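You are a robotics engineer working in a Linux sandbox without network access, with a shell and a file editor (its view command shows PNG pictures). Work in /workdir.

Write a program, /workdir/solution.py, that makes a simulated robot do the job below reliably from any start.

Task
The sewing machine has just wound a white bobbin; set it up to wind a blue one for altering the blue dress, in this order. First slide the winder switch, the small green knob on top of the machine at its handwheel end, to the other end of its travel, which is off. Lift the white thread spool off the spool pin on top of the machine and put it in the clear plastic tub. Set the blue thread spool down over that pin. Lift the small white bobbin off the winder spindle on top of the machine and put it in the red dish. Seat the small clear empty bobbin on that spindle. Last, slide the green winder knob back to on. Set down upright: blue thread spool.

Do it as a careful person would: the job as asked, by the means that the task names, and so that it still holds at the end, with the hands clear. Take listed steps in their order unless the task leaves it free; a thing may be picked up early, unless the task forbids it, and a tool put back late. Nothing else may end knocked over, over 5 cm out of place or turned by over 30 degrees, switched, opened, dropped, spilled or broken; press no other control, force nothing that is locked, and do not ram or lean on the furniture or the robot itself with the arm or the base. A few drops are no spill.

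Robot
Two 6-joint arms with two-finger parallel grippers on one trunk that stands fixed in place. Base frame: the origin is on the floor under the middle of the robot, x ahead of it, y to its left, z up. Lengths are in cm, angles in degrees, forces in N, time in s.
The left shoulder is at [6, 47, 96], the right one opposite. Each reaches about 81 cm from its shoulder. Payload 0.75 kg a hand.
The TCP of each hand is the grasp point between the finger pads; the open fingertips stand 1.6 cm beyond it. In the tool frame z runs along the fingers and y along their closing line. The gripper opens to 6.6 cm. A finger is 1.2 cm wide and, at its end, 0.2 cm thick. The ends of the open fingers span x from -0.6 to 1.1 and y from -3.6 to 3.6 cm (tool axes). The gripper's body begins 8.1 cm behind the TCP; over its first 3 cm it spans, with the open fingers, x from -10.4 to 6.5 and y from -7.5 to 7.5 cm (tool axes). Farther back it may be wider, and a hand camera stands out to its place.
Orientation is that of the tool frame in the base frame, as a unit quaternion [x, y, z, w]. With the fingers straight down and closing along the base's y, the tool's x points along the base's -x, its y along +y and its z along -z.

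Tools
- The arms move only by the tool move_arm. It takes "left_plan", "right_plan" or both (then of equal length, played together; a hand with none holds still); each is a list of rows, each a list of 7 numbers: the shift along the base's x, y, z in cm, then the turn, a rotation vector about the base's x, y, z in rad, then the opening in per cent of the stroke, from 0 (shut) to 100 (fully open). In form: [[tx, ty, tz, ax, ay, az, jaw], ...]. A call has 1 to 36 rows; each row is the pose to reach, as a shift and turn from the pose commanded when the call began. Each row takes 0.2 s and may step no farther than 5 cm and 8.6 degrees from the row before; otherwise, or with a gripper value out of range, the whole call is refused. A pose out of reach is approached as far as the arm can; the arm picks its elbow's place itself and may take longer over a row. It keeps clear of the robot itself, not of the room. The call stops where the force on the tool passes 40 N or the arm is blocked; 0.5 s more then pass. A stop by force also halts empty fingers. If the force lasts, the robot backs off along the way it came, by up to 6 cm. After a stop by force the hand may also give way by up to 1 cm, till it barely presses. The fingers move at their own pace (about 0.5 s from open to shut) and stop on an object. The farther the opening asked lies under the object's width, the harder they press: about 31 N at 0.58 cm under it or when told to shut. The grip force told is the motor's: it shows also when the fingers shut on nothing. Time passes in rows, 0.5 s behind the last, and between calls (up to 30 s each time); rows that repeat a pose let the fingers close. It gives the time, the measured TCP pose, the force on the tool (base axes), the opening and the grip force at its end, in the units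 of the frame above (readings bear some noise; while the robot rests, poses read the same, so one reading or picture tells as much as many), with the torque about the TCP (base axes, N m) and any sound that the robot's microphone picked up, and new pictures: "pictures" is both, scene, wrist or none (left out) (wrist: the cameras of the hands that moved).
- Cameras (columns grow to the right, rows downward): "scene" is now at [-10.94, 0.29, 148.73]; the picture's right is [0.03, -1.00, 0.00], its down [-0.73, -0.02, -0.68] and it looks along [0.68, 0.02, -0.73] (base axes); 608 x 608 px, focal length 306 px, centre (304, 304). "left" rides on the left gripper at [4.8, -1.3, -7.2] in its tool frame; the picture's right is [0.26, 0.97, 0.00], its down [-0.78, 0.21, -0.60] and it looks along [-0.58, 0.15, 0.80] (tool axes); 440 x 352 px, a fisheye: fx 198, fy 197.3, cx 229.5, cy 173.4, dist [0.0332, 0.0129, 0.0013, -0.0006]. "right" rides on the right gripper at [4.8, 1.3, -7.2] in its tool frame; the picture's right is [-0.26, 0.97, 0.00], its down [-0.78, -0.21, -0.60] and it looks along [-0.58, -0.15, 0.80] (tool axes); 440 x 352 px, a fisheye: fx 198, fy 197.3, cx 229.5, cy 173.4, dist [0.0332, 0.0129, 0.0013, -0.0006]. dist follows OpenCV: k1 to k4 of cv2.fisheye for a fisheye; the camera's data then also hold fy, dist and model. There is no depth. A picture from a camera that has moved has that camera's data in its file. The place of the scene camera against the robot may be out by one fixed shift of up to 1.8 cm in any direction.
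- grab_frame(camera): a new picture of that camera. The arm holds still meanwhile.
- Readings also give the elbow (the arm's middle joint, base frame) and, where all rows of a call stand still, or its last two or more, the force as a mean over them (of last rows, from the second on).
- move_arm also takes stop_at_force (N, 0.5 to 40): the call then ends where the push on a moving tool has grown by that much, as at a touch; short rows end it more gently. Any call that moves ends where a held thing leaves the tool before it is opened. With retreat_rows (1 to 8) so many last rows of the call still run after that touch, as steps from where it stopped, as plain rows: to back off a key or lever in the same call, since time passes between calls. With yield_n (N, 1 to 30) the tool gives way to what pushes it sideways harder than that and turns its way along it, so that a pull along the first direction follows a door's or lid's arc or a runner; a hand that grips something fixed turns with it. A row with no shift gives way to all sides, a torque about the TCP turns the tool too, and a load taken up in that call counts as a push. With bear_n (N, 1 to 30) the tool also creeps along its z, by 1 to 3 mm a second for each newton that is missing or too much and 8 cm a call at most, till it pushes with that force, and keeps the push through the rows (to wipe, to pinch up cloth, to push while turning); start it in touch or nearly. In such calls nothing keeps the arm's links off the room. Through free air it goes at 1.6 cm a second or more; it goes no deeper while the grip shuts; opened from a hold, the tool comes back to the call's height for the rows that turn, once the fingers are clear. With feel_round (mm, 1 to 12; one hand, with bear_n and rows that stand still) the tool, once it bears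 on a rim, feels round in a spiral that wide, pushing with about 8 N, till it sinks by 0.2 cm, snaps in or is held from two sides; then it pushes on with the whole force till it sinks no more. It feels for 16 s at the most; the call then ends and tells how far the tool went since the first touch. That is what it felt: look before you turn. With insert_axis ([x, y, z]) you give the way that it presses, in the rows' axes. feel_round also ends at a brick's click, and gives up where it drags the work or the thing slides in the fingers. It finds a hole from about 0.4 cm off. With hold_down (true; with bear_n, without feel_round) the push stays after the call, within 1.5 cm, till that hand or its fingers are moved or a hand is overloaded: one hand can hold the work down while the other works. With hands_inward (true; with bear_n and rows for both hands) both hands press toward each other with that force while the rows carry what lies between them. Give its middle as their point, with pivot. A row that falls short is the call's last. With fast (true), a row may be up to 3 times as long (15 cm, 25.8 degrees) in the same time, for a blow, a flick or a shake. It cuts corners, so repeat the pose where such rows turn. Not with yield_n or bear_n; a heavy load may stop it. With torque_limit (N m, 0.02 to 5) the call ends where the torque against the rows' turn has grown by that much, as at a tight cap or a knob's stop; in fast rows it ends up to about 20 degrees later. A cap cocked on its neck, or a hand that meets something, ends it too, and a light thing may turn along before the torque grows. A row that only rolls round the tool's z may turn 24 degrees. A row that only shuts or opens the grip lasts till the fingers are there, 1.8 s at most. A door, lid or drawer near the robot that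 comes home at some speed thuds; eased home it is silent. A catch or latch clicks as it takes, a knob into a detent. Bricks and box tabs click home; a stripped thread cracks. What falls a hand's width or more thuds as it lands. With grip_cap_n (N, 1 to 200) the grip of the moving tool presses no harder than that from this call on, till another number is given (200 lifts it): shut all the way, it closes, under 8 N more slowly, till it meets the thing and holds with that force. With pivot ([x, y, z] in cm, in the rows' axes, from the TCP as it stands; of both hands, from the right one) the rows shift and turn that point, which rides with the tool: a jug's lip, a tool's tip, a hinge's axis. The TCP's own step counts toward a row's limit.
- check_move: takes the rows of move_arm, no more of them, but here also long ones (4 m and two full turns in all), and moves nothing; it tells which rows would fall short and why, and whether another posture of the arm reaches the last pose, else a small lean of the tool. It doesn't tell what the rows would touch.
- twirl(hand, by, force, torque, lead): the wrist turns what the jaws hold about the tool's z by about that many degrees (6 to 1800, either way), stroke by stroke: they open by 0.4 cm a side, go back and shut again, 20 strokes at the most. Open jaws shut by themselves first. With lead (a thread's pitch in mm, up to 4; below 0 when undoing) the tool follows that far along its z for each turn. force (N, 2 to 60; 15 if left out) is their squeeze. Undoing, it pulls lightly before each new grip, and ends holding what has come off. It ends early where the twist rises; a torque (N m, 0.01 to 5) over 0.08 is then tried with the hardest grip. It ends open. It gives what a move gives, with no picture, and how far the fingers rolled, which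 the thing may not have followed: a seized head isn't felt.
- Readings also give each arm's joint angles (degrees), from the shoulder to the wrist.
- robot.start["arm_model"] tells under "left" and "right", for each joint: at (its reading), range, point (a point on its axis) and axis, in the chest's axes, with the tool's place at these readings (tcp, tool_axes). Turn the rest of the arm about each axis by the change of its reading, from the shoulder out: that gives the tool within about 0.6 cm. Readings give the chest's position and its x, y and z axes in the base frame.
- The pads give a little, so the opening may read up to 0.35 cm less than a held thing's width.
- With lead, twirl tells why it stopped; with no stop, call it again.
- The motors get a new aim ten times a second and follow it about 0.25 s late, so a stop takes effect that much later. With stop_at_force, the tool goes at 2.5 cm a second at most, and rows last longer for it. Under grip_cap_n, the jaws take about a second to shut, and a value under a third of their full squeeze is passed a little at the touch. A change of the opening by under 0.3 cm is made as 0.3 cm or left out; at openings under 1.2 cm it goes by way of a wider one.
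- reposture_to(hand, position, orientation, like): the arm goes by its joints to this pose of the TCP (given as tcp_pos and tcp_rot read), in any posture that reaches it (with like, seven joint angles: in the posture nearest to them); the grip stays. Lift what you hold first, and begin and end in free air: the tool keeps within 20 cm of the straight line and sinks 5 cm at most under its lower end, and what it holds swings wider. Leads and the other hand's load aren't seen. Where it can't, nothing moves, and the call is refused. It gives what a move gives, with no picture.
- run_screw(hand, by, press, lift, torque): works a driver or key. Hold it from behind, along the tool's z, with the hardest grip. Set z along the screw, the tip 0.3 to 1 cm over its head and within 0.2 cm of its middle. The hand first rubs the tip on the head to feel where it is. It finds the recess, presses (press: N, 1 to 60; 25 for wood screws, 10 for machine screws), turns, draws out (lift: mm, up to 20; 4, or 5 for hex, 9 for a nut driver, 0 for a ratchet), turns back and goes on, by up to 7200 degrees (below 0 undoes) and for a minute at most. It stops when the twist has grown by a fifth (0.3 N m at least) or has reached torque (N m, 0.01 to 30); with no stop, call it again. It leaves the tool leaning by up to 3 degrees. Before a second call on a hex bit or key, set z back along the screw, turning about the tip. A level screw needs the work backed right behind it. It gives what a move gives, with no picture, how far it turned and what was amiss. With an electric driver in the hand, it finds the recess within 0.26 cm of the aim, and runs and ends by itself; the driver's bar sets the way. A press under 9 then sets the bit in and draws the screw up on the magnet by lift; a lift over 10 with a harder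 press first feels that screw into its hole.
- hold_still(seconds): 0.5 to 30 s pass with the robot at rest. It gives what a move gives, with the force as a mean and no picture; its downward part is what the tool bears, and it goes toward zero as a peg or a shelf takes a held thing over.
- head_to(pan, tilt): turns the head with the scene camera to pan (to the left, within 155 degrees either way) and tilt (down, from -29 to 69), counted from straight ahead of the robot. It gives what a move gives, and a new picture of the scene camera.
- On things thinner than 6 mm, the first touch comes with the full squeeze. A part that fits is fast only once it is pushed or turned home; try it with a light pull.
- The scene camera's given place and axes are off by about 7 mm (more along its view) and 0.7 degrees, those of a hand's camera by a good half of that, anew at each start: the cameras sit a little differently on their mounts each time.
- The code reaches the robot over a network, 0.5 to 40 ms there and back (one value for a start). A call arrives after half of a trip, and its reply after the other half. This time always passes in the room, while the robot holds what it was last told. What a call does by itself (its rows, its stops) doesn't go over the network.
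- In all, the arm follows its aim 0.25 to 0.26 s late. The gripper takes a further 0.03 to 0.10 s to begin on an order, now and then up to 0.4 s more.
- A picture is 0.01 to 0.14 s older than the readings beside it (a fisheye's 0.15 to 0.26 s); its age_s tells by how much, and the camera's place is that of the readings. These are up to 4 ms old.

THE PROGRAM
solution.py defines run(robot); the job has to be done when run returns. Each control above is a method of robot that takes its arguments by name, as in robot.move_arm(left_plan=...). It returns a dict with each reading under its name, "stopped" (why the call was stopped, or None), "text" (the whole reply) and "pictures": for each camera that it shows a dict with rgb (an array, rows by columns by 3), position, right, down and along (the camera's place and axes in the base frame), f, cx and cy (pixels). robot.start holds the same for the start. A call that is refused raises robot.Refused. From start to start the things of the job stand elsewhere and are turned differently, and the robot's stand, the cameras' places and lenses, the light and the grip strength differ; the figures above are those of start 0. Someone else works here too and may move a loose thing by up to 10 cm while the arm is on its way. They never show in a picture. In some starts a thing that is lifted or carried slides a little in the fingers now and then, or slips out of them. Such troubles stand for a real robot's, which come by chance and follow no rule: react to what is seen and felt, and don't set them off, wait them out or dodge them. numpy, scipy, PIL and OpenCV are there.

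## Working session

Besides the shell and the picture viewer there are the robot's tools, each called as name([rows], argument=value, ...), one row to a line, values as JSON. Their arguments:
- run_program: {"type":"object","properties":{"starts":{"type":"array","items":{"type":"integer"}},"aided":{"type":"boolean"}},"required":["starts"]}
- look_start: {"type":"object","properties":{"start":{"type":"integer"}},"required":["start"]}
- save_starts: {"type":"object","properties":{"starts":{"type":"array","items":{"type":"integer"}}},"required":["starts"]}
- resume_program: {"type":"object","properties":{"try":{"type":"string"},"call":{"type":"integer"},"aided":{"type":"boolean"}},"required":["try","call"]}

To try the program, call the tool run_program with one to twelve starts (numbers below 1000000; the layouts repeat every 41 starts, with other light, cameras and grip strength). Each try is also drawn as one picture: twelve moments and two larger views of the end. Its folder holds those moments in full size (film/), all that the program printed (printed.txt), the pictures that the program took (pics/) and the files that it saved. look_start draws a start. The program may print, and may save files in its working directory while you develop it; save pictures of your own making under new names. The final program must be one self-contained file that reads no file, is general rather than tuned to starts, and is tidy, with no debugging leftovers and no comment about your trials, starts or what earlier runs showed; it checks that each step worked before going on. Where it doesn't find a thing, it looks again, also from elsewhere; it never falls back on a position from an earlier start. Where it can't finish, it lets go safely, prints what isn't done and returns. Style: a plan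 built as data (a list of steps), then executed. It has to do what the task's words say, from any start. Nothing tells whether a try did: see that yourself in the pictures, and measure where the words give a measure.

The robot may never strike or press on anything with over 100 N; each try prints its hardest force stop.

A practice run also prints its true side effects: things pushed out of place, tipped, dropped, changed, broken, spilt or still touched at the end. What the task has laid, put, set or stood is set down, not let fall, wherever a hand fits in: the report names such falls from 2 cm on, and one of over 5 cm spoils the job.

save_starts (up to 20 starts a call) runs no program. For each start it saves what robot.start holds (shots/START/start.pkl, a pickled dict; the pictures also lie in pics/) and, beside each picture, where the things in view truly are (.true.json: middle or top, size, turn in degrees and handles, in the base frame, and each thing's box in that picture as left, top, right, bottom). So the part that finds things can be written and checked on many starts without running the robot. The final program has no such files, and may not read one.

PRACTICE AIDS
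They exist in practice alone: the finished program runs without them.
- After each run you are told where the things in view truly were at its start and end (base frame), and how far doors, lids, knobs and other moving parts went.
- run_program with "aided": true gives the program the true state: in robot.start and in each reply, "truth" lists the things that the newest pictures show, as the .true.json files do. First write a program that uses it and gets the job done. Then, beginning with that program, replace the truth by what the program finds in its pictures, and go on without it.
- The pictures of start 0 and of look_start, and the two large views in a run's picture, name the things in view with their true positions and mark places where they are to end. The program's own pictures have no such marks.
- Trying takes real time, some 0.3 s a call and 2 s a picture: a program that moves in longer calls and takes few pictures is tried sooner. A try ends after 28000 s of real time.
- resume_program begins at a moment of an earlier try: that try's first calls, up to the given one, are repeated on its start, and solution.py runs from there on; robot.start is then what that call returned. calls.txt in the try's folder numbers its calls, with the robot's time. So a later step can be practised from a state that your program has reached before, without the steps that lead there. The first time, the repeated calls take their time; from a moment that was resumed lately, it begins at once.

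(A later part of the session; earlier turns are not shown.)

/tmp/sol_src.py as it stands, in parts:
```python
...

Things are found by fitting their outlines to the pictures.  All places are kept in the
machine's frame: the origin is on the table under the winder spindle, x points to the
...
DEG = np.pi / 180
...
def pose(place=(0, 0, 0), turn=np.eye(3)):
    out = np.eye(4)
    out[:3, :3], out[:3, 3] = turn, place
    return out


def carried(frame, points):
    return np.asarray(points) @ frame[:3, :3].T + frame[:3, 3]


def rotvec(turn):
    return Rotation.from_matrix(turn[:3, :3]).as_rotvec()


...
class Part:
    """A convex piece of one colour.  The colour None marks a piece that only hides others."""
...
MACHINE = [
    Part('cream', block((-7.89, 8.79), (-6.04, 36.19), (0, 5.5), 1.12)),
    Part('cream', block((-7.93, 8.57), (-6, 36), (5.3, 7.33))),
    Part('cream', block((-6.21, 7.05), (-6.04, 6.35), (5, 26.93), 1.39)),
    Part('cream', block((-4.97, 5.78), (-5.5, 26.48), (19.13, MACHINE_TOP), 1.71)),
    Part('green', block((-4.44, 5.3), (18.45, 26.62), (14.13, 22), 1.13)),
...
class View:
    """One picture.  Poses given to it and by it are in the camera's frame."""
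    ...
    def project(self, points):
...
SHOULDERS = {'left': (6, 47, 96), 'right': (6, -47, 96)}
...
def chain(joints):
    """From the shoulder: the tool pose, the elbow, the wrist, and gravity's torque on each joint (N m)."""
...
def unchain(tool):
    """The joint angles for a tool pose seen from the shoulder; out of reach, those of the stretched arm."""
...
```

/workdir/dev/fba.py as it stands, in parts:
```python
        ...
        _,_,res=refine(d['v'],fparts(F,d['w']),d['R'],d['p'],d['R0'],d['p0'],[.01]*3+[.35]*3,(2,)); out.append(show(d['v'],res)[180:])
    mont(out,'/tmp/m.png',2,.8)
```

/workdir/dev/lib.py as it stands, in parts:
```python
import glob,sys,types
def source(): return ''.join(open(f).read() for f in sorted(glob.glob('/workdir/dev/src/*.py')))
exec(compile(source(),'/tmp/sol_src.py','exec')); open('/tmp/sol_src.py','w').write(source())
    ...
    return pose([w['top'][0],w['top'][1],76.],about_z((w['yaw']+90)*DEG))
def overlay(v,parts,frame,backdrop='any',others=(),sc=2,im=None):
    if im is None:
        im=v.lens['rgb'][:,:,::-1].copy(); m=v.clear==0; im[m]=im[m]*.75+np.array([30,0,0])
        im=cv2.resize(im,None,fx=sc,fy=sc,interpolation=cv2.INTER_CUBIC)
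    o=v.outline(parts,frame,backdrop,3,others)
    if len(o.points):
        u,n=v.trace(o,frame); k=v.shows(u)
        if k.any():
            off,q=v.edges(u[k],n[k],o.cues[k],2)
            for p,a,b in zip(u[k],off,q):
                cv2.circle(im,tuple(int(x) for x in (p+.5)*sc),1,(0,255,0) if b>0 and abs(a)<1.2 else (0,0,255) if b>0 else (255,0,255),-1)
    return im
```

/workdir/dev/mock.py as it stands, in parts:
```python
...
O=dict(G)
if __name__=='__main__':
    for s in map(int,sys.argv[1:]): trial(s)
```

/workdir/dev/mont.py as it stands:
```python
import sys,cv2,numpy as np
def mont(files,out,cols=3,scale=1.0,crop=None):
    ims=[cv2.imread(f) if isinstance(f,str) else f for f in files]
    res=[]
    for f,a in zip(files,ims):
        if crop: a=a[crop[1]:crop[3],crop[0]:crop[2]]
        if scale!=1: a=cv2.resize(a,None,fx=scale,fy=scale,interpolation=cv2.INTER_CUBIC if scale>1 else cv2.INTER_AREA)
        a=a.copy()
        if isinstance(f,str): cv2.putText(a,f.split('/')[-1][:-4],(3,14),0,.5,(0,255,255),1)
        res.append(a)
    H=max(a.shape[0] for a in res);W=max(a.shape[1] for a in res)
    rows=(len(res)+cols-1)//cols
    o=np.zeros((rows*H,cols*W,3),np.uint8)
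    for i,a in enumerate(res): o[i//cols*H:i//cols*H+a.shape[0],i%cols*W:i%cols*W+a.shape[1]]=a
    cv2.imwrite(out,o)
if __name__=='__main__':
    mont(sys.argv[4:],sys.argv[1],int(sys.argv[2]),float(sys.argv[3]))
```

```bash
cd /workdir; cut -c1-230 runs/006_start4/log.txt
```

```text
    fit#0 call1 machine share 0.80 n 326 moved 0.85 [ 0.3   0.32 -0.86]
    fit#1 call1 machine share 0.80 n 327 moved 1.12 [0.24 0.35 9.09]
    fit#2 call1 machine share 0.80 n 327 moved 2.24 [ 0.19  0.36 19.05]
    fit#3 call1 machine share 0.80 n 327 moved 2.3 [0.24 0.34 9.1 ]
    fit#4 call1 machine share 0.80 n 327 moved 1.67 [ 0.29  0.32 -0.88]
    fit#5 call1 machine share 0.18 n 229 moved 1.38 [0.1  0.16 4.91]
    fit#6 call1 machine share 0.26 n 201 moved 1.06 [ 0.01 -0.1   5.  ]
    fit#7 call1 machine share 0.80 n 327 moved 2.8 [ 0.2   0.36 19.07]
== wake call1 ['right']
  grip call2 6.6 -> 6.6 0.1
  choose [ -7. -10.  37.]
  r call3 t10 n14 at [ -7.11 -10.04  36.98] err [-0.11 -0.04 -0.02] dq [-0.07 -0.04 -0.06  0.22  0.47 -0.39] w 6.6 F [-1.5, -1.6, 5.2]
    fit#8 call4 fingers share 0.92 n 291 moved [-0.02  0.25  0.2 ] [0.23 0.13 0.23]
    fit#9 call4 machine share 0.68 n 386 moved 2.55 [ 2.69  0.37 -1.69]
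  look True tool [-9.05 -9.99 36.48] off [ 0.42 -0.04  0.16 -1.53  1.   -1.48] left [ 0.    0.   -0.02] [ 0.  0. -0.] 
  choose (90, 25)
  r call5 t15 n14 at [-0.41 -4.6  34.23] err [ 0.29 -0.21 -0.22] dq [-0.24  0.06  0.29 -0.31 -0.48  0.11] w 3.4 F [-23.9, -9.7, -12.5]
== read_switch call5 ['right']
    fit#10 call6 machine share 0.77 n 168 moved 0.35 [-0.86  0.17 -0.65]
  look True tool [-0.3  -4.8  34.42] off [-0.23 -0.07  0.13 -0.45  1.28 -3.04] left [-0.01 -0.03 -0.03] [ 0.03 -0.02 -0.02] 
    fit#11 call6 green share 0.95 n 55 moved [0.69 0.01 0.01] [-0. -0. -0.]
  r call7 t17 n4 at [ 0.16 -3.51 31.45] err [ 0.17 -0.03 -0.34] dq [-0.04  0.25  0.18 -0.19 -0.35 -0.1 ] w 3.4 F [3.2, 0.6, 6.3]
  r call8 t18 n2 at [-0.   -3.44 31.84] err [0.   0.04 0.06] dq [ 0.02  0.1  -0.27  0.04  0.14  0.22] w 3.4 F [15.4, 5.7, 1.6]
  r call9 t19 n3 at [ 0.07 -2.89 30.05] err [ 0.08  0.05 -0.13] dq [ 0.09  0.27 -0.25 -0.21  0.02  0.08] w 3.4 F [25.3, 11.4, 8.8]
  grip call10 1.3 -> 1.56 11.3
  r call11 t23 n9 C at [-1.45 -2.95 30.06] err [ 0.35  0.   -0.11] dq [-0.17  0.63 -0.77  0.01  0.03  0.1 ] w 1.56 F [30.6, 15.1, 6.4]
  r call12 t24 n1 C at [-1.43 -2.94 30.04] err [ 0.02  0.   -0.01] dq [ 0.02 -0.08  0.15 -0.08 -0.21 -0.04] w 1.56 F [18.5, 9.1, 2.8]
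  grip call13 3.4 -> 3.36 0.1
  r call14 t28 n5 at [-1.46 -4.03 33.37] err [-0.   0.   0.1] dq [ 0.03  0.01 -0.21 -0.06  0.12 -0.36] w 3.36 F [-22.2, -10.0, -11.6]
== read_switch call14 ['right']
    fit#12 call15 machine share 0.73 n 175 moved 0.01 [-0.01 -0.02  0.04]
  look True tool [-1.48 -4.03 33.36] off [-0.23 -0.04  0.15 -0.46  1.23 -3.03] left [-0.02 -0.03 -0.  ] [ 0.03 -0.01 -0.01] 
    fit#13 call15 green share 0.92 n 61 moved [-0.7   0.01  0.01] [-0. -0.  0.]
    fit#14 call16 machine share 0.80 n 326 moved 0.06 [0.04 0.07 0.04]
    fit#15 call16 pale share 1.00 n 37 moved [ 0.04 -0.    0.  ] [ 0.    0.   -3.81]
    fit#16 call16 pale share 1.00 n 37 moved [-0.06 -0.02  0.  ] [-0.    0.   10.33]
    fit#17 call16 pale share 1.00 n 37 moved [-0.15 -0.74 -0.  ] [  0.     0.   -16.92]
    fit#18 call16 pale share 0.48 n 25 moved [-0.09  0.01 -0.  ] [-0.    0.    1.43]
== take call16 ['right', 'white spool', '', '']
  choose (40, 45)
  r call17 t36 n18 at [-0.79  6.29 36.33] err [-0.13  0.02  0.11] dq [ 0.15 -0.39  0.55 -0.19 -0.51  0.43] w 4.67 F [-14.1, -14.1, -7.0]
    fit#19 call18 machine share 0.81 n 174 moved 0.13 [ 0.1  -0.04  0.11]
  look True tool [-0.84  6.36 36.24] off [-0.23  0.07  0.02 -0.44  1.12 -3.05] left [0.1  0.01 0.04] [0.04 0.04 0.02] 
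    fit#20 call18 pale/thread/pale/dark share 0.79 n 136 moved [-0.08  0.01  0.02] [-0. -0.  0.]
  sight white spool True [ 1.93  8.45 28.32]
  r call19 t38 n5 at [ 0.65  7.66 33.65] err [-0.01  0.27  0.12] dq [ 0.24  0.32 -0.64 -0.16  0.15  0.45] w 4.67 F [-12.6, -11.1, -6.2]
  r call20 t39 n2 at [ 0.53  7.37 33.23] err [-0.13 -0.01 -0.3 ] dq [ 0.19 -0.    0.38 -0.45  0.1   0.59] w 4.67 F [17.3, 16.9, 6.8]
  r call21 t40 n2 at [ 0.7   7.37 33.85] err [ 0.04 -0.01  0.32] dq [-0.1  -0.11 -0.27  0.26  0.03 -0.71] w 4.67 F [-0.8, 0.1, -7.5]
    fit#21 call22 machine share 0.86 n 184 moved 0.14 [ 0.03 -0.01  0.01]
  look True tool [ 0.68  7.34 33.71] off [-0.29  0.08 -0.04 -0.38  0.9  -3.19] left [ 0.1  -0.02  0.08] [0.1  0.03 0.04] 
    fit#22 call22 pale/thread/pale/dark share 0.74 n 178 moved [-0.13  0.03  0.02] [-0. -0.  0.]
  sight white spool True [ 1.81  8.39 28.34]
  r call23 t42 n3 at [ 1.46  8.14 31.7 ] err [ 0.    0.05 -0.05] dq [ 0.02  0.07 -0.02  0.03 -0.05  0.04] w 4.67 F [-10.3, -10.6, -2.4]
    fit#23 call24 machine share 0.76 n 163 moved 0.15 [ 0.1  -0.06  0.01]
  look True tool [ 1.54  8.17 31.83] off [-0.27 -0.04 -0.04 -0.42  1.2  -3.12] left [ 0.09  0.08 -0.  ] [0.03 0.03 0.02] 
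    fit#24 call24 pale/thread/pale/dark share 0.77 n 219 moved [-0.01  0.   -0.01] [-0.  0. -0.]
  sight white spool True [ 1.8   8.39 28.32]
  r call25 t44 n2 at [ 1.42  8.15 31.68] err [-0.03  0.05 -0.06] dq [-0.02  0.09 -0.08  0.32  0.11 -0.02] w 4.67 F [18.8, 17.1, 5.7]
  grip call26 3.38 -> 3.36 0.0
  grip call27 0 -> 2.77 27.9
  r call28 t50 n16 C at [ 1.31  8.16 37.99] err [-0.07  0.04 -0.2 ] dq [ 0.07  0.01  0.25  0.01  0.01 -0.18] w 2.77 F [-18.6, -16.1, -13.3]
    fit#25 call29 pale/thread/pale/dark share 0.70 n 191 moved [-0.27  0.02  0.24] [-0.14  4.09  0.  ]
    fit#26 call29 pale/thread/pale/dark share 0.71 n 194 moved [-0.34  0.04  0.08] [ 0.59 12.04 -0.  ]
    fit#27 call29 pale/thread/pale/dark share 0.70 n 194 moved [-0.34  0.05  0.07] [ 0.61 12.41  0.  ]
    fit#28 call29 machine share 0.85 n 241 moved 0.03 [-0.05  0.15  0.05]
  look True tool [ 1.3   8.18 38.02] off [-0.27  0.02 -0.04 -0.45  1.13 -3.11] left [ 0.12 -0.04  0.01] [0.01 0.04 0.01] load white spool grip [0.1  0.02 1.1 ] tilt 57.1 foot [ 1.39  8.31 34.63] axis [9.48 7.44]
== stand_at call29 ['right', '']
  choose (array([-0.8 , 15.04, 28.14]), 50, 0)
  r call30 t56 n11 at [-1.36 14.48 33.34] err [-0.02  0.11 -0.08] dq [ 0.04  0.19 -0.16  0.26  0.04 -0.26] w 2.77 F [16.9, 17.2, 4.4]
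    fit#29 call31 pale/thread/pale/dark share 0.70 n 195 moved [-0.    0.01 -0.  ] [ 0.24  0.   -0.  ]
    fit#30 call31 pale/thread/pale/dark share 0.69 n 195 moved [-0.    0.01 -0.  ] [ 0.25  0.12 -0.  ]
    fit#31 call31 pale/thread/pale/dark share 0.10 n 144 moved [ 2.28 -0.01  0.68] [ -0.02 -67.36  -0.  ]
    fit#32 call31 machine share 0.66 n 295 moved 0.1 [ 0.02 -0.06 -0.08]
  look True tool [-1.34 14.51 33.25] off [-0.24 -0.05 -0.17 -0.49  1.19 -3.05] left [ 0.   -0.02 -0.01] [0.04 0.03 0.05] load white spool grip [0.1  0.02 1.1 ] tilt 57.1 foot [-0.82 15.19 29.97] axis [ 0.34 -0.13]
== set_down call31 ['right', '']
  r call32 t58 n2 at [-1.36 14.28 32.16] err [-0.01 -0.09 -0.07] dq [-0.08 -0.15  0.38  0.29 -0.26 -0.07] w 2.77 F [17.5, 18.0, 3.0]
  r call33 t60 n5 C at [-1.28 14.38 31.57] err [0.07 0.01 0.45] dq [ 0.01 -0.2  -0.21 -0.32 -0.22  0.44] w 2.77 F [6.8, 6.2, 10.8]
    fit#33 call34 pale/thread/pale/dark share 0.79 n 195 moved [ 0.01 -0.02 -0.  ] [-0.04  0.21 -0.  ]
    fit#34 call34 machine share 0.67 n 239 moved 0.04 [-0.04  0.03  0.02]
  look True tool [-1.24 14.35 31.6 ] off [-0.25 -0.06 -0.15 -0.46  1.2  -3.08] left [ 0.01 -0.05 -0.  ] [0.02 0.   0.04] load white spool grip [0.09 0.   1.12] tilt 57.3 foot [-0.65 15.05 28.33] axis [-0.31 -0.32]
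== let_go call34 ['right', '']
  r call35 t61 n1 C at [-1.25 14.38 31.6 ] err [-0.01  0.03 -0.  ] dq [ 0.08 -0.02  0.13 -0.32 -0.29  0.09] w 2.77 F [6.7, 6.3, 9.9]
  grip call36 3.18 -> 3.18 0.1
  grip call37 4.28 -> 4.28 0.0
  r call38 t66 n6 at [-2.97 12.02 34.44] err [ 0.24 -0.15  0.14] dq [-0.13 -0.07  0.07 -0.76 -0.49  0.36] w 4.28 F [14.3, 15.7, 1.8]
  r call39 t74 n28 at [-21.1  -32.65  40.31] err [-0.07 -0.01  0.61] dq [-0.12 -0.1  -1.15  0.12  0.68  0.04] w 4.28 F [11.4, 0.7, 8.5]
== wake call39 ['left']
  grip call40 6.6 -> 6.6 0.0
  choose [-8. 22. 37.]
  l call41 t80 n20 at [-7.96 22.01 37.07] err [0.04 0.01 0.07] dq [ 0.01  0.05 -0.19  0.09  0.13 -0.15] w 6.6 F [-8.5, 10.6, -5.2]
    fit#35 call42 fingers share 0.94 n 296 moved [-0.44  0.37  0.24] [ 0.17 -0.26  0.14]
    fit#36 call42 machine share 0.73 n 362 moved 1.56 [ 0.3  -1.14 -0.66]
  look True tool [-9.29 22.73 36.67] off [ 0.03 -0.01  0.13 -0.67  0.41 -0.59] left [-0.   -0.01 -0.01] [ 0. -0. -0.] 
== take call42 ['left', 'white spool', '']
  choose (-50, 40)
  l call43 t84 n9 at [-2.73 17.36 36.2 ] err [-0.08 -0.08 -0.34] dq [-0.05 -0.31  1.2  -0.21 -0.89 -0.03] w 4.69 F [-19.8, 19.0, -13.1]
    fit#37 call44 machine share 0.64 n 308 moved 0.22 [-0.03 -0.24 -0.02]
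  look True tool [-2.85 17.2  36.18] off [-0.4  -0.21  0.1  -0.18  0.77 -1.47] left [ 0.04 -0.03 -0.04] [-0.01 -0.04  0.01] 
    fit#38 call44 pale/thread/pale/dark share 0.65 n 113 moved [-0.48  0.62  0.  ] [ 0. -0.  0.]
  sight white spool True [-0.48 15.82 28.34]
  l call45 t86 n4 at [-1.27 16.87 33.22] err [ 0.16 -0.08 -0.47] dq [ 0.1   0.27  0.44 -0.2  -0.65  0.2 ] w 4.69 F [1.0, -1.7, 6.0]
  l call46 t87 n2 at [-1.39 17.02 34.09] err [0.04 0.07 0.4 ] dq [ 0.05  0.24 -1.21  0.13  1.01  0.09] w 4.69 F [-2.0, 3.9, -9.8]
  l call47 t88 n2 at [-1.34 16.92 33.8 ] err [ 0.09 -0.03  0.11] dq [-0.02  0.25 -0.61  0.24  0.27 -0.06] w 4.69 F [22.4, -21.5, 10.4]
    fit#39 call48 machine share 0.70 n 247 moved 0.04 [-0.07  0.01 -0.02]
  look True tool [-1.37 16.9  33.81] off [-0.51 -0.23  0.14  0.05  0.79 -1.76] left [ 0.03 -0.02 -0.02] [-0.01 -0.04  0.01] 
    fit#40 call48 pale/thread/pale/dark share 0.76 n 144 moved [-0.17 -0.04 -0.02] [ 0.  0. -0.]
  sight white spool True [-0.62 15.92 28.32]
  l call49 t90 n3 at [-0.96 16.28 31.65] err [-0.09  0.07 -0.11] dq [ 0.04 -0.07  0.18 -0.16  0.24  0.14] w 4.69 F [3.5, -2.6, 8.5]
  l call50 t91 n2 at [-0.79 16.12 31.52] err [ 0.07 -0.09 -0.24] dq [-0.01  0.23  0.09  0.   -0.32  0.03] w 4.69 F [-2.0, 2.9, 1.4]
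  l call51 t92 n2 at [-0.87 16.19 31.71] err [ 0.   -0.02 -0.05] dq [-0.    0.11 -0.12 -0.04  0.11  0.02] w 4.69 F [1.6, 0.0, -8.4]
    fit#41 call52 machine share 0.71 n 259 moved 0.03 [-0.03  0.07 -0.  ]
  look True tool [-0.85 16.17 31.73] off [-0.52 -0.29  0.11  0.1   0.92 -1.78] left [ 0.   -0.03  0.  ] [-0.02 -0.03  0.02] 
    fit#42 call52 pale/thread/pale/dark share 0.69 n 185 moved [-0.04 -0.02 -0.06] [ 0. -0.  0.]
  sight white spool True [-0.66 15.94 28.26]
  grip call53 3.38 -> 3.4 0.1
  grip call54 0 -> 2.71 28.0
  l call55 t97 n4 at [-0.93 16.12 33.43] err [-0.06 -0.05 -0.3 ] dq [-0.03 -0.28  1.08 -0.15 -0.82  0.14] w 2.71 F [-19.0, 20.1, -13.0]
    fit#43 call56 pale/thread/pale/dark share 0.71 n 201 moved [0.36 0.01 0.09] [ 0.1  -0.77  0.  ]
    fit#44 call56 pale/thread/pale/dark share 0.70 n 192 moved [0.24 0.01 0.18] [ 0.02  5.41 -0.  ]
    fit#45 call56 pale/thread/pale/dark share 0.70 n 192 moved [0.25 0.01 0.18] [ 0.06  5.42 -0.  ]
    fit#46 call56 machine share 0.67 n 258 moved 0.04 [ 0.   -0.01 -0.05]
  look True tool [-0.91 16.1  33.44] off [-0.54 -0.3   0.18  0.14  0.83 -1.85] left [-0.01 -0.04 -0.02] [-0.03 -0.03  0.02] load white spool grip [0.18 0.01 1.43] tilt 45.7 foot [-0.56 15.69 29.66] axis [ 3.49 -4.09]
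== stand_at call56 ['left', '']
  choose (array([-11.96,  73.6 ,   0.3 ]), 90, 15)
  l call58 t111 n39 at [-12.04  73.45  11.68] err [-0.09 -0.25  0.18] dq [-0.59 -0.1  -0.17 -0.13  0.99 -0.8 ] w 2.71 F [3.9, -1.7, 6.5]
    fit#47 call59 pale/thread/pale/dark share 0.61 n 190 moved [ 0.04 -0.02 -0.02] [-0.07 -0.1  -0.  ]
    fit#48 call59 pale/thread/pale/dark share 0.61 n 190 moved [ 0.06 -0.01 -0.02] [-0.02 -0.12 -0.  ]
    fit#49 call59 pale/thread/pale/dark share 0.51 n 168 moved [ 0.    0.   -0.17] [-0.16  4.77  0.  ]
    fit#50 call59 machine share 0.10 n 30 moved 0.14 [-0.05  0.02 -0.04]
  look False tool [-12.07  73.41  11.68] off [-0.54 -0.3   0.18  0.14  0.83 -1.85] left [-0. -0. -0.] [-0. -0.  0.] load white spool grip [ 0.16 -0.01  1.46] tilt 45.6 foot [-12.06  73.37   7.82] axis [-0.13 14.49]
    fit#51 call59 pale share 0.52 n 125 moved [ 0.01  0.09 -0.  ] [ 0.   -0.   -0.42]
  sight tub False [-11.96  73.6    0.  ]
  XX stand_at the tub is not where it was
```

```bash
cd /workdir/dev; cat > rv.py <<'E'
"""rv.py run fit-numbers... : overlays of logged fits.  options: z=zoom (crop round the outline), c=cols, raw=1"""
import sys; sys.path.insert(0,'/workdir/dev')
from lib import *
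def unpk(P):
    if isinstance(P,tuple): return (MACHINE+[Part(P[2],P[3])])[:P[1]] if P[1]>len(MACHINE) else MACHINE[:P[1]]
    return [Part(c,p) for c,p in P]
def load(run):
    import glob
    return pickle.load(open(sorted(glob.glob(f'/workdir/runs/*{run}/log.pkl'))[-1],'rb'))
def getfit(L,F,i):
    f=F[i]; v=View(L[f['call']][2]['pictures'][f['cam']]); v.clear=np.unpackbits(f['clear'])[:v.clear.size].reshape(v.clear.shape)
    return v,unpk(f['parts']),f,[(unpk(p),T) for p,T in f['others']]
def draw(v,parts,T,backdrop,others,z=0,raw=0,label=''):
    sc=z or 1.5
    im=overlay(v,parts,T,backdrop,others,sc) if not raw else cv2.resize(np.ascontiguousarray(v.lens['rgb'][:,:,::-1]),None,fx=sc,fy=sc,interpolation=cv2.INTER_CUBIC)
    if z:
        c=v.project(carried(T,np.vstack([p.points for p in parts]).mean(0)))*sc; im=cv2.getRectSubPix(im,(400,400),tuple(map(float,c)))
    cv2.putText(im,label,(3,14),0,.5,(0,255,255),1); return im
if __name__=='__main__':
    L,F=load(sys.argv[1]); o=dict(a.split('=') for a in sys.argv[2:] if '=' in a); ims=[]
    for i in [int(a) for a in sys.argv[2:] if '=' not in a]:
        v,parts,f,others=getfit(L,F,i)
        ims.append(draw(v,parts,f['res'][0],f['backdrop'],others,int(o.get('z',0)),int(o.get('raw',0)),f"#{i} call{f['call']} {f['res'][2]:.2f}"))
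    mont(ims,'/tmp/m.png',int(o.get('c',4 if 'z' in o else 3)),float(o.get('s',1)))
E
```

```text
(no output)
```

```bash
cd /workdir/dev; python rv.py 006_start4 24 26 33 42 z=3 && cp /tmp/m.png /tmp/m1.png; python rv.py 006_start4 23 32 51 && python -c "
import cv2,numpy as np
a,b=cv2.imread('/tmp/m1.png'),cv2.imread('/tmp/m.png'); b=cv2.resize(b,(1600,int(b.shape[0]*1600/b.shape[1])),interpolation=cv2.INTER_AREA); cv2.imwrite('/tmp/m.png',np.vstack([a,b]))"
```

```text
(no output)
```

View /tmp/m.png

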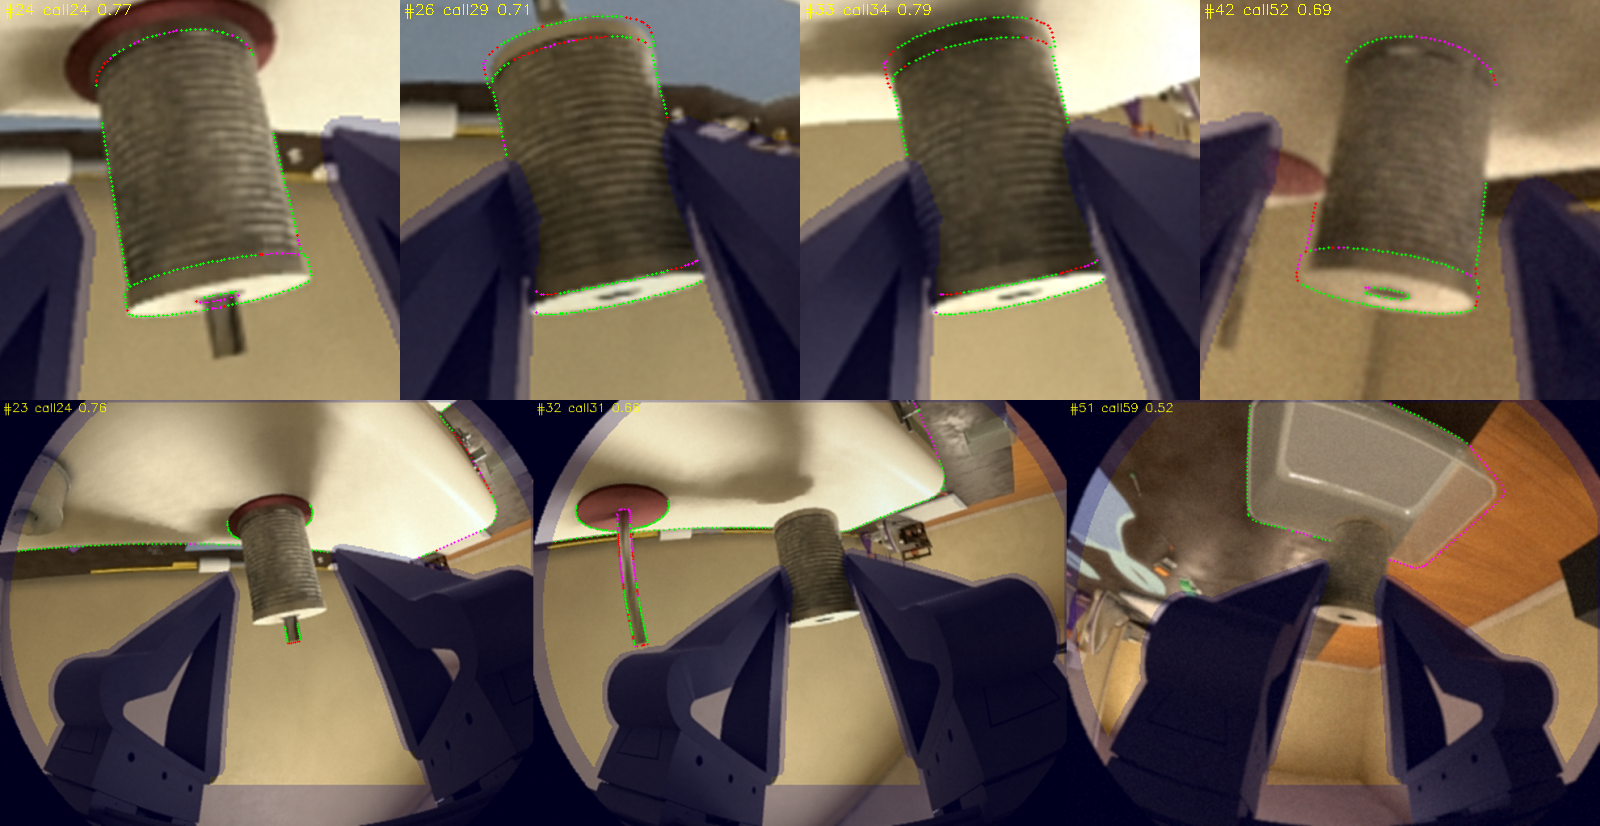

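```bash
cd /workdir/dev; cat > lagan.py <<'E'
from rv import *
from scipy.optimize import least_squares
def moves(L,h):
    rd=lambda r:pose(r[h+'_tcp_pos'],Rotation.from_quat(r[h+'_tcp_rot']).as_matrix())
    c=rd(L[0][2]); prev=c; out=[]
    for i,(n,k,r) in enumerate(L):
        if n=='move_arm' and h+'_plan' in k:
            rows=np.array(k[h+'_plan']); cs=[pose(c[:3,3]+w[:3],Rotation.from_rotvec(w[3:6]).as_matrix()@c[:3,:3]) for w in rows]
            out.append(dict(i=i,c0=c,cs=cs,r0=prev,r=rd(r),rep=r)); c=cs[-1]; prev=rd(r)
    return out
if __name__=='__main__':
    L,F=load(sys.argv[1]); h=sys.argv[2]; S=pose(SHOULDERS[h]); U=lambda T:unchain(inv(S)@T)
    print(L[0][2][h+'_tcp_pos'],L[0][2][h+'_tcp_rot'])
    for m in moves(L,h):
        q0,q,qc,qc0=U(m['r0']),U(m['r']),U(m['cs'][-1]),U(m['c0'])
        print(m['i'],len(m['cs']),'q',(q/DEG).round(0),'dcmd',((qc-qc0)/DEG).round(1),'dq',((q-q0)/DEG).round(1),'lag',(q-qc)/DEG)
E
python lagan.py 006_start4 right | cut -c1-200;python lagan.py 006_start4 left | cut -c1-200
```

```text
[30.03, -47.0, 115.87] [0.003, 1.0, 0.001, -0.003]
2 1 q [ -0. -19.  91.   0. 109.   0.] dcmd [0. 0. 0. 0. 0. 0.] dq [-0. -0.  0. -0.  0. -0.] lag [-0.02 -0.02  0.02 -0.    0.   -0.02]
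3 15 q [ 29. -12. 100.   9.  52. -13.] dcmd [ 29.5   7.3   9.    8.3 -57.5 -13.1] dq [ 29.3   6.9   9.2   8.5 -57.3 -13.3] lag [-0.22 -0.46  0.21  0.18  0.2  -0.19]
5 15 q [ 23.  28.  44.  24.  94. -59.] dcmd [ -6.   40.6 -56.7  15.1  43.6 -45.9] dq [ -5.9  40.7 -55.5  15.3  42.7 -45.8] lag [-0.11 -0.34  1.43  0.35 -0.65 -0.07]
7 5 q [ 25.  30.  48.  23.  90. -59.] dcmd [ 1.6  0.9  4.7 -1.3 -5.  -0.3] dq [ 1.4  1.2  3.6 -1.1 -4.4 -0.4] lag [-0.29 -0.09  0.35  0.59 -0.05 -0.18]
8 3 q [ 25.  29.  48.  23.  90. -59.] dcmd [ 0.  -2.3 -1.3  0.4  1.   0.4] dq [ 0.1 -0.2 -0.4  0.2  0.5  0.3] lag [-0.27  2.09  1.19  0.39 -0.51 -0.24]
9 4 q [ 25.  29.  51.  23.  87. -60.] dcmd [ 0.6 -0.4  4.7 -0.4 -3.9 -1. ] dq [ 0.6 -0.1  3.6 -0.4 -3.4 -0.9] lag [-0.19  2.37  0.07  0.39 -0.   -0.07]
10 4 q [ 25.  29.  51.  23.  87. -60.] dcmd [0. 0. 0. 0. 0. 0.] dq [ 0.  -0.1  0.1  0.1  0.1  0. ] lag [-0.18  2.27  0.19  0.47  0.11 -0.04]
11 10 q [ 26.  25.  58.  23.  84. -60.] dcmd [ 0.9 -4.4  7.3  0.  -2.9 -0.3] dq [ 0.7 -3.9  6.4  0.  -3.  -0.2] lag [-0.39  2.85 -0.64  0.44  0.03  0.01]
12 2 q [ 26.  25.  58.  23.  84. -60.] dcmd [-0.2  0.6 -0.8  0.   0.   0.1] dq [ 0.  -0.1  0.2 -0.1 -0.2 -0. ] lag [-0.19  2.16  0.28  0.36 -0.22 -0.12]
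13 4 q [ 26.  25.  58.  23.  84. -60.] dcmd [0. 0. 0. 0. 0. 0.] dq [-0.  -0.1  0.  -0.   0.   0. ] lag [-0.19  2.11  0.32  0.36 -0.21 -0.12]
14 6 q [ 25.  25.  51.  23.  90. -59.] dcmd [-1.3  2.5 -7.5  0.2  6.7  1.5] dq [-1.1  0.2 -6.8  0.1  6.5  1. ] lag [-0.05 -0.11  0.99  0.3  -0.42 -0.59]
17 19 q [42. 17. 66. -2. 50.  6.] dcmd [ 17.   -7.7  14.  -23.9 -40.   64.6] dq [ 17.   -8.1  14.7 -24.4 -40.2  65. ] lag [-0.06 -0.51  1.68 -0.21 -0.56 -0.11]
19 6 q [42. 21. 65. -1. 48.  6.] dcmd [-0.4  3.7 -0.5  0.5 -2.9 -0.8] dq [-0.1  4.  -1.2  0.3 -2.8 -0.3] lag [ 0.22 -0.15  1.01 -0.4  -0.4   0.43]
20 3 q [42. 21. 66. -2. 47.  6.] dcmd [-0.2 -2.7  1.5  0.1 -0.1 -0.4] dq [-0.1 -0.3  1.  -0.3 -0.1  0.1] lag [ 0.39  2.2   0.53 -0.83 -0.34  0.99]
21 3 q [42. 21. 65. -1. 47.  5.] dcmd [-0.1  0.  -1.   0.3 -0.1 -0.4] dq [-0.3 -0.1 -0.6  0.7 -0.1 -1.3] lag [ 0.23  2.09  0.92 -0.42 -0.34  0.09]
23 4 q [42. 24. 65. -1. 45.  5.] dcmd [ 0.4  4.8 -0.4 -0.5 -1.8  1. ] dq [ 0.1  2.6 -0.4 -0.3 -1.9  0.8] lag [-0.02 -0.15  0.97 -0.19 -0.4  -0.12]
25 3 q [42. 23. 65. -1. 45.  5.] dcmd [ 0.  -2.7  1.3 -0.  -0.6  0. ] dq [-0.  -0.3  0.7  0.3 -0.4  0. ] lag [-0.05  2.34  0.39  0.12 -0.28 -0.15]
26 2 q [42. 23. 65. -1. 45.  5.] dcmd [0. 0. 0. 0. 0. 0.] dq [ 0.  -0.1  0.1 -0.2 -0.   0. ] lag [-0.03  2.26  0.47 -0.05 -0.28 -0.14]
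27 5 q [42. 23. 65. -1. 45.  5.] dcmd [0. 0. 0. 0. 0. 0.] dq [-0.  -0.1  0.1  0.3 -0.1 -0.1] lag [-0.06  2.15  0.54  0.22 -0.38 -0.21]
28 17 q [42. 25. 49. -1. 59.  5.] dcmd [ -0.    4.7 -16.6   0.9  14.1  -0.9] dq [  0.1   2.4 -15.9   0.2  13.8  -0.5] lag [ 0.04 -0.14  1.18 -0.45 -0.67  0.16]
30 12 q [46. 23. 69.  7. 30. -5.] dcmd [  4.5  -5.2  20.2   7.  -29.1  -9.4] dq [  4.5  -2.5  19.3   7.3 -28.7  -9.5] lag [ 0.01  2.52  0.25 -0.11 -0.31  0.08]
32 3 q [46. 23. 71.  6. 27. -4.] dcmd [ 0.1 -0.2  2.3 -0.9 -2.3  0.6] dq [-0.  -0.3  2.7 -0.3 -2.6  0.3] lag [-0.08  2.34  0.65  0.45 -0.57 -0.27]
33 6 q [46. 23. 73.  6. 26. -4.] dcmd [ 0.1  2.8  1.5  0.7 -1.8 -0.7] dq [ 0.1  0.2  1.2 -0.2 -1.9  0.1] lag [-0.04 -0.33  0.33 -0.44 -0.72  0.54]
35 2 q [46. 23. 73.  6. 25. -4.] dcmd [ 0.  -0.2 -0.2 -0.3 -0.2  0.4] dq [ 0.1 -0.   0.1 -0.3 -0.3  0.1] lag [ 0.02 -0.16  0.67 -0.44 -0.79  0.19]
36 3 q [46. 23. 73.  6. 25. -4.] dcmd [0. 0. 0. 0. 0. 0.] dq [ 0.1  0.   0.1 -0.2  0.1  0.4] lag [ 0.08 -0.13  0.82 -0.62 -0.72  0.59]
37 3 q [46. 23. 73.  6. 25. -4.] dcmd [0. 0. 0. 0. 0. 0.] dq [-0.  -0.   0.3  0.2 -0.2 -0.1] lag [ 0.07 -0.15  1.12 -0.45 -0.89  0.44]
38 7 q [46. 16. 77.  5. 27. -3.] dcmd [-0.4 -8.9  4.7 -1.   2.3  0.8] dq [-0.3 -6.5  4.1 -0.9  1.9  0.4] lag [ 0.13  2.2   0.61 -0.35 -1.26  0.09]
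39 29 q [ -0. -19.  90.   0. 110.   0.] dcmd [-46.2 -34.6  13.4  -5.   81.4   3.8] dq [-46.4 -35.6  12.2  -4.8  82.5   3.8] lag [ 0.02  1.15 -0.64 -0.1  -0.15  0.05]
[30.04, 47.0, 115.85] [0.001, 1.0, 0.0, -0.003]
40 1 q [ -0. -19.  91.   0. 109.   0.] dcmd [ 0.  0.  0. -0.  0.  0.] dq [-0.1 -0.   0.   0.1  0.  -0.1] lag [-0.14 -0.03  0.01  0.12  0.02 -0.1 ]
41 21 q [-50.   7.  77.   8.  54. -12.] dcmd [-50.3  27.1 -14.9   7.7 -54.5 -11.7] dq [-50.   26.8 -13.8   7.6 -54.7 -11.6] lag [ 0.16 -0.33  1.11  0.04 -0.14  0.05]
43 10 q [-46.  28.  46.  -3.  65.   6.] dcmd [  4.8  21.1 -32.1 -11.   12.5  18.2] dq [  4.4  20.8 -30.9 -11.1  11.1  17.8] lag [-0.2  -0.59  2.29 -0.03 -1.52 -0.33]
45 5 q [-45.  30.  49.  -4.  61.   8.] dcmd [ 0.8  1.5  4.1 -0.4 -5.3  1.3] dq [ 1.   1.8  2.8 -0.6 -4.7  1.5] lag [-0.09 -0.3   0.96 -0.24 -0.87 -0.13]
46 3 q [-45.  30.  47.  -4.  62.   8.] dcmd [-0.4 -2.6 -1.7  0.3  1.3 -0.4] dq [-0.1 -0.  -1.6  0.3  1.7 -0.1] lag [ 0.22  2.23  1.   -0.16 -0.52  0.17]
47 3 q [-45.  30.  48.  -3.  62.   7.] dcmd [-0.  -0.2  1.3 -0.1 -0.8 -0.1] dq [-0.1  0.   0.6  0.1 -0.7 -0.2] lag [ 0.19  2.48  0.26  0.06 -0.47  0.11]
49 4 q [-45.  31.  50.  -4.  59.   8.] dcmd [-0.1  4.2  1.5 -0.3 -2.9  0.5] dq [-0.   1.3  1.8 -0.5 -2.7  0.3] lag [ 0.24 -0.4   0.59 -0.16 -0.29 -0.05]
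50 3 q [-45.  32.  49.  -4.  58.   8.] dcmd [-0.   0.1 -0.8  0.2 -0.2 -0.3] dq [-0.1  0.3 -0.1  0.2 -0.6 -0.1] lag [ 0.21 -0.17  1.31 -0.18 -0.69  0.17]
51 3 q [-45.  32.  49.  -4.  59.   8.] dcmd [ 0.  -2.9 -0.1 -0.   0.3 -0. ] dq [ 0.  -0.1 -0.2 -0.   0.4 -0. ] lag [ 0.22  2.57  1.17 -0.21 -0.6   0.19]
53 2 q [-45.  32.  49.  -4.  59.   8.] dcmd [0. 0. 0. 0. 0. 0.] dq [-0.  -0.1 -0.5  0.1  0.3  0.1] lag [ 0.18  2.51  0.67 -0.14 -0.26  0.27]
54 5 q [-45.  31.  49.  -4.  59.   8.] dcmd [0. 0. 0. 0. 0. 0.] dq [ 0.  -0.  -0.2 -0.1  0.  -0.1] lag [ 0.2   2.48  0.52 -0.2  -0.24  0.19]
55 5 q [-45.  32.  45.  -4.  62.   8.] dcmd [-0.   3.7 -5.3  0.1  4.  -0.2] dq [-0.   0.7 -3.6 -0.   2.8 -0.1] lag [ 0.18 -0.52  2.29 -0.32 -1.44  0.31]
57 36 q [   1.    8.  120.   38.   54. -108.] dcmd [  46.6  -24.2   77.1   41.1   -9.9 -115.1] dq [  45.8  -24.2   74.9   41.9   -7.8 -116. ] lag [-0.67 -0.51  0.11  0.47  0.61 -0.61]
58 4 q [   3.    9.  123.   39.   54. -111.] dcmd [ 2.1  0.6  2.4  1.  -0.  -2.2] dq [ 2.   0.5  2.7  0.8 -0.1 -2.1] lag [-0.7  -0.59  0.4   0.32  0.52 -0.52]
```

```bash
cd /workdir/dev; cat > /tmp/a.py <<'E'
import sys; sys.path.insert(0,'/workdir/dev')
from lagan import *
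L,F=load('006_start4')
for h in ('right','left'):
    S=pose(SHOULDERS[h]); U=lambda T:unchain(inv(S)@T); D=[]
    for m in moves(L,h):
        qj=np.radians(np.array(m['rep'][h+'_joint angles'])[[0,1,3,4,5,6]])*([1,1,1,1,1,1] if h=='right' else [-1,1,1,-1,1,-1])
        q=U(m['r']); T=S@chain(qj)[0]; qc=U(m['cs'][-1])
        D.append(np.r_[(q-qj)/DEG,(m['r'][:3,3]-T[:3,3]),rotvec(m['r']@inv(T))/DEG])
        if 24<m['i']<29 or 32<m['i']<39 or 44<m['i']<56: print(m['i'],'lagJ',(qj-qc)/DEG,'pos',m['r'][:3,3],'drot',D[-1][9:], m['rep'][h+'_elbow'])
    D=np.array(D); print(D.mean(0).round(3),D.std(0).round(3))
# camera vs reading
X=[]
for i,(n,k,r) in enumerate(L):
    if n=='move_arm': last=r
    if n=='grab_frame' and k['camera']=='right':
        T=pose(last['right_tcp_pos'],Rotation.from_quat(last['right_tcp_rot']).as_matrix()); X.append(inv(T)@View(r['pictures']['right']).camera)
print(np.array([np.r_[rotvec(x@inv(X[0]))/DEG,x[:3,3]] for x in X]))
E
python /tmp/a.py
```

```text
25 lagJ [-0.03  2.28  0.45  0.02 -0.33 -0.14] pos [ 52.29  -6.08 108.23] drot [ 0.03  0.11 -0.01] [18.9, -35.49, 121.2]
26 lagJ [-0.03  2.28  0.45 -0.08 -0.23 -0.14] pos [ 52.28  -6.12 108.25] drot [ 0.05 -0.01  0.  ] [18.9, -35.49, 121.2]
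27 lagJ [-0.03  2.18  0.45  0.12 -0.33 -0.14] pos [ 52.25  -6.11 108.34] drot [0.03 0.05 0.01] [18.89, -35.5, 121.29]
28 lagJ [ 0.01 -0.21  1.22 -0.46 -0.63  0.05] pos [ 52.15  -6.07 114.53] drot [ 0.08  0.06 -0.04] [19.59, -34.79, 120.49]
33 lagJ [-0.07 -0.32  0.35 -0.44 -0.74  0.55] pos [ 49.59   0.01 108.26] drot [-0.   -0.02  0.04] [17.81, -34.61, 121.31]
35 lagJ [ 0.02 -0.13  0.57 -0.72 -0.82  0.41] pos [ 49.58   0.04 108.26] drot [-0.01  0.12  0.1 ] [17.81, -34.61, 121.31]
36 lagJ [ 0.02 -0.13  0.77 -0.42 -0.62  0.41] pos [ 49.52   0.04 108.08] drot [-0.01 -0.06 -0.01] [17.81, -34.61, 121.31]
37 lagJ [ 0.12 -0.13  0.97 -0.42 -0.62  0.41] pos [ 49.49   0.01 107.92] drot [ 0.1  -0.11 -0.09] [17.81, -34.61, 121.31]
38 lagJ [ 0.09  2.17  0.52 -0.26 -1.12  0.02] pos [ 47.85  -2.31 111.09] drot [-0.01 -0.03 -0.01] [15.8, -36.8, 123.1]
[-0.01 -0.01  0.04  0.04 -0.06  0.03 -0.    0.   -0.01  0.04  0.01 -0.04] [0.05 0.05 0.08 0.1  0.09 0.09 0.03 0.03 0.04 0.06 0.08 0.07]
45 lagJ [-0.1  -0.2   0.86 -0.2  -0.78 -0.08] pos [ 49.58   2.05 109.59] drot [-0.11 -0.    0.04] [20.4, 32.69, 118.88]
46 lagJ [ 0.17  2.27  0.84 -0.05 -0.39  0.14] pos [ 49.46   2.2  110.46] drot [-0.07  0.05  0.01] [20.3, 32.7, 119.01]
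47 lagJ [ 0.21  2.51  0.19  0.06 -0.3   0.22] pos [ 49.51   2.1  110.17] drot [-0.14 -0.03  0.08] [20.3, 32.7, 119.01]
49 lagJ [ 0.17 -0.41  0.63 -0.05 -0.31  0.04] pos [ 49.92   1.49 108.01] drot [-0.13  0.1   0.11] [20.71, 32.4, 118.48]
50 lagJ [ 0.2  -0.16  1.35 -0.23 -0.74  0.27] pos [ 50.08   1.33 107.88] drot [-0.    0.02  0.09] [20.69, 32.3, 118.39]
51 lagJ [ 0.19  2.59  1.02 -0.23 -0.48  0.29] pos [ 50.01   1.4  108.07] drot [-0.03  0.05  0.12] [20.69, 32.3, 118.39]
53 lagJ [ 0.19  2.59  0.62 -0.23 -0.18  0.29] pos [ 49.98   1.39 108.43] drot [-0.03 -0.13  0.03] [20.69, 32.3, 118.39]
54 lagJ [ 0.19  2.49  0.52 -0.13 -0.18  0.29] pos [ 50.     1.39 108.57] drot [-0.14  0.05  0.09] [20.72, 32.29, 118.49]
55 lagJ [ 0.1  -0.43  2.16 -0.13 -1.3   0.24] pos [ 49.94   1.34 109.77] drot [-0.17  0.03 -0.01] [20.89, 32.11, 118.19]
[ 0.01 -0.04  0.06 -0.02 -0.07 -0.06  0.01  0.    0.01 -0.07 -0.01  0.05] [0.04 0.03 0.07 0.08 0.07 0.07 0.02 0.03 0.04 0.08 0.06 0.05]
[[-0.    0.    0.    4.83  1.28 -7.23]
 [-0.06 -0.01 -0.04  4.85  1.25 -7.22]
 [-0.01 -0.05 -0.06  4.85  1.29 -7.22]
 [-0.05  0.06  0.03  4.86  1.31 -7.23]
 [-0.06  0.    0.01  4.87  1.29 -7.24]
 [-0.    0.05  0.03  4.87  1.28 -7.22]
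 [-0.04 -0.01 -0.01  4.86  1.28 -7.25]
 [-0.03  0.01 -0.06  4.86  1.27 -7.24]
 [-0.04 -0.07  0.03  4.86  1.29 -7.22]]
```

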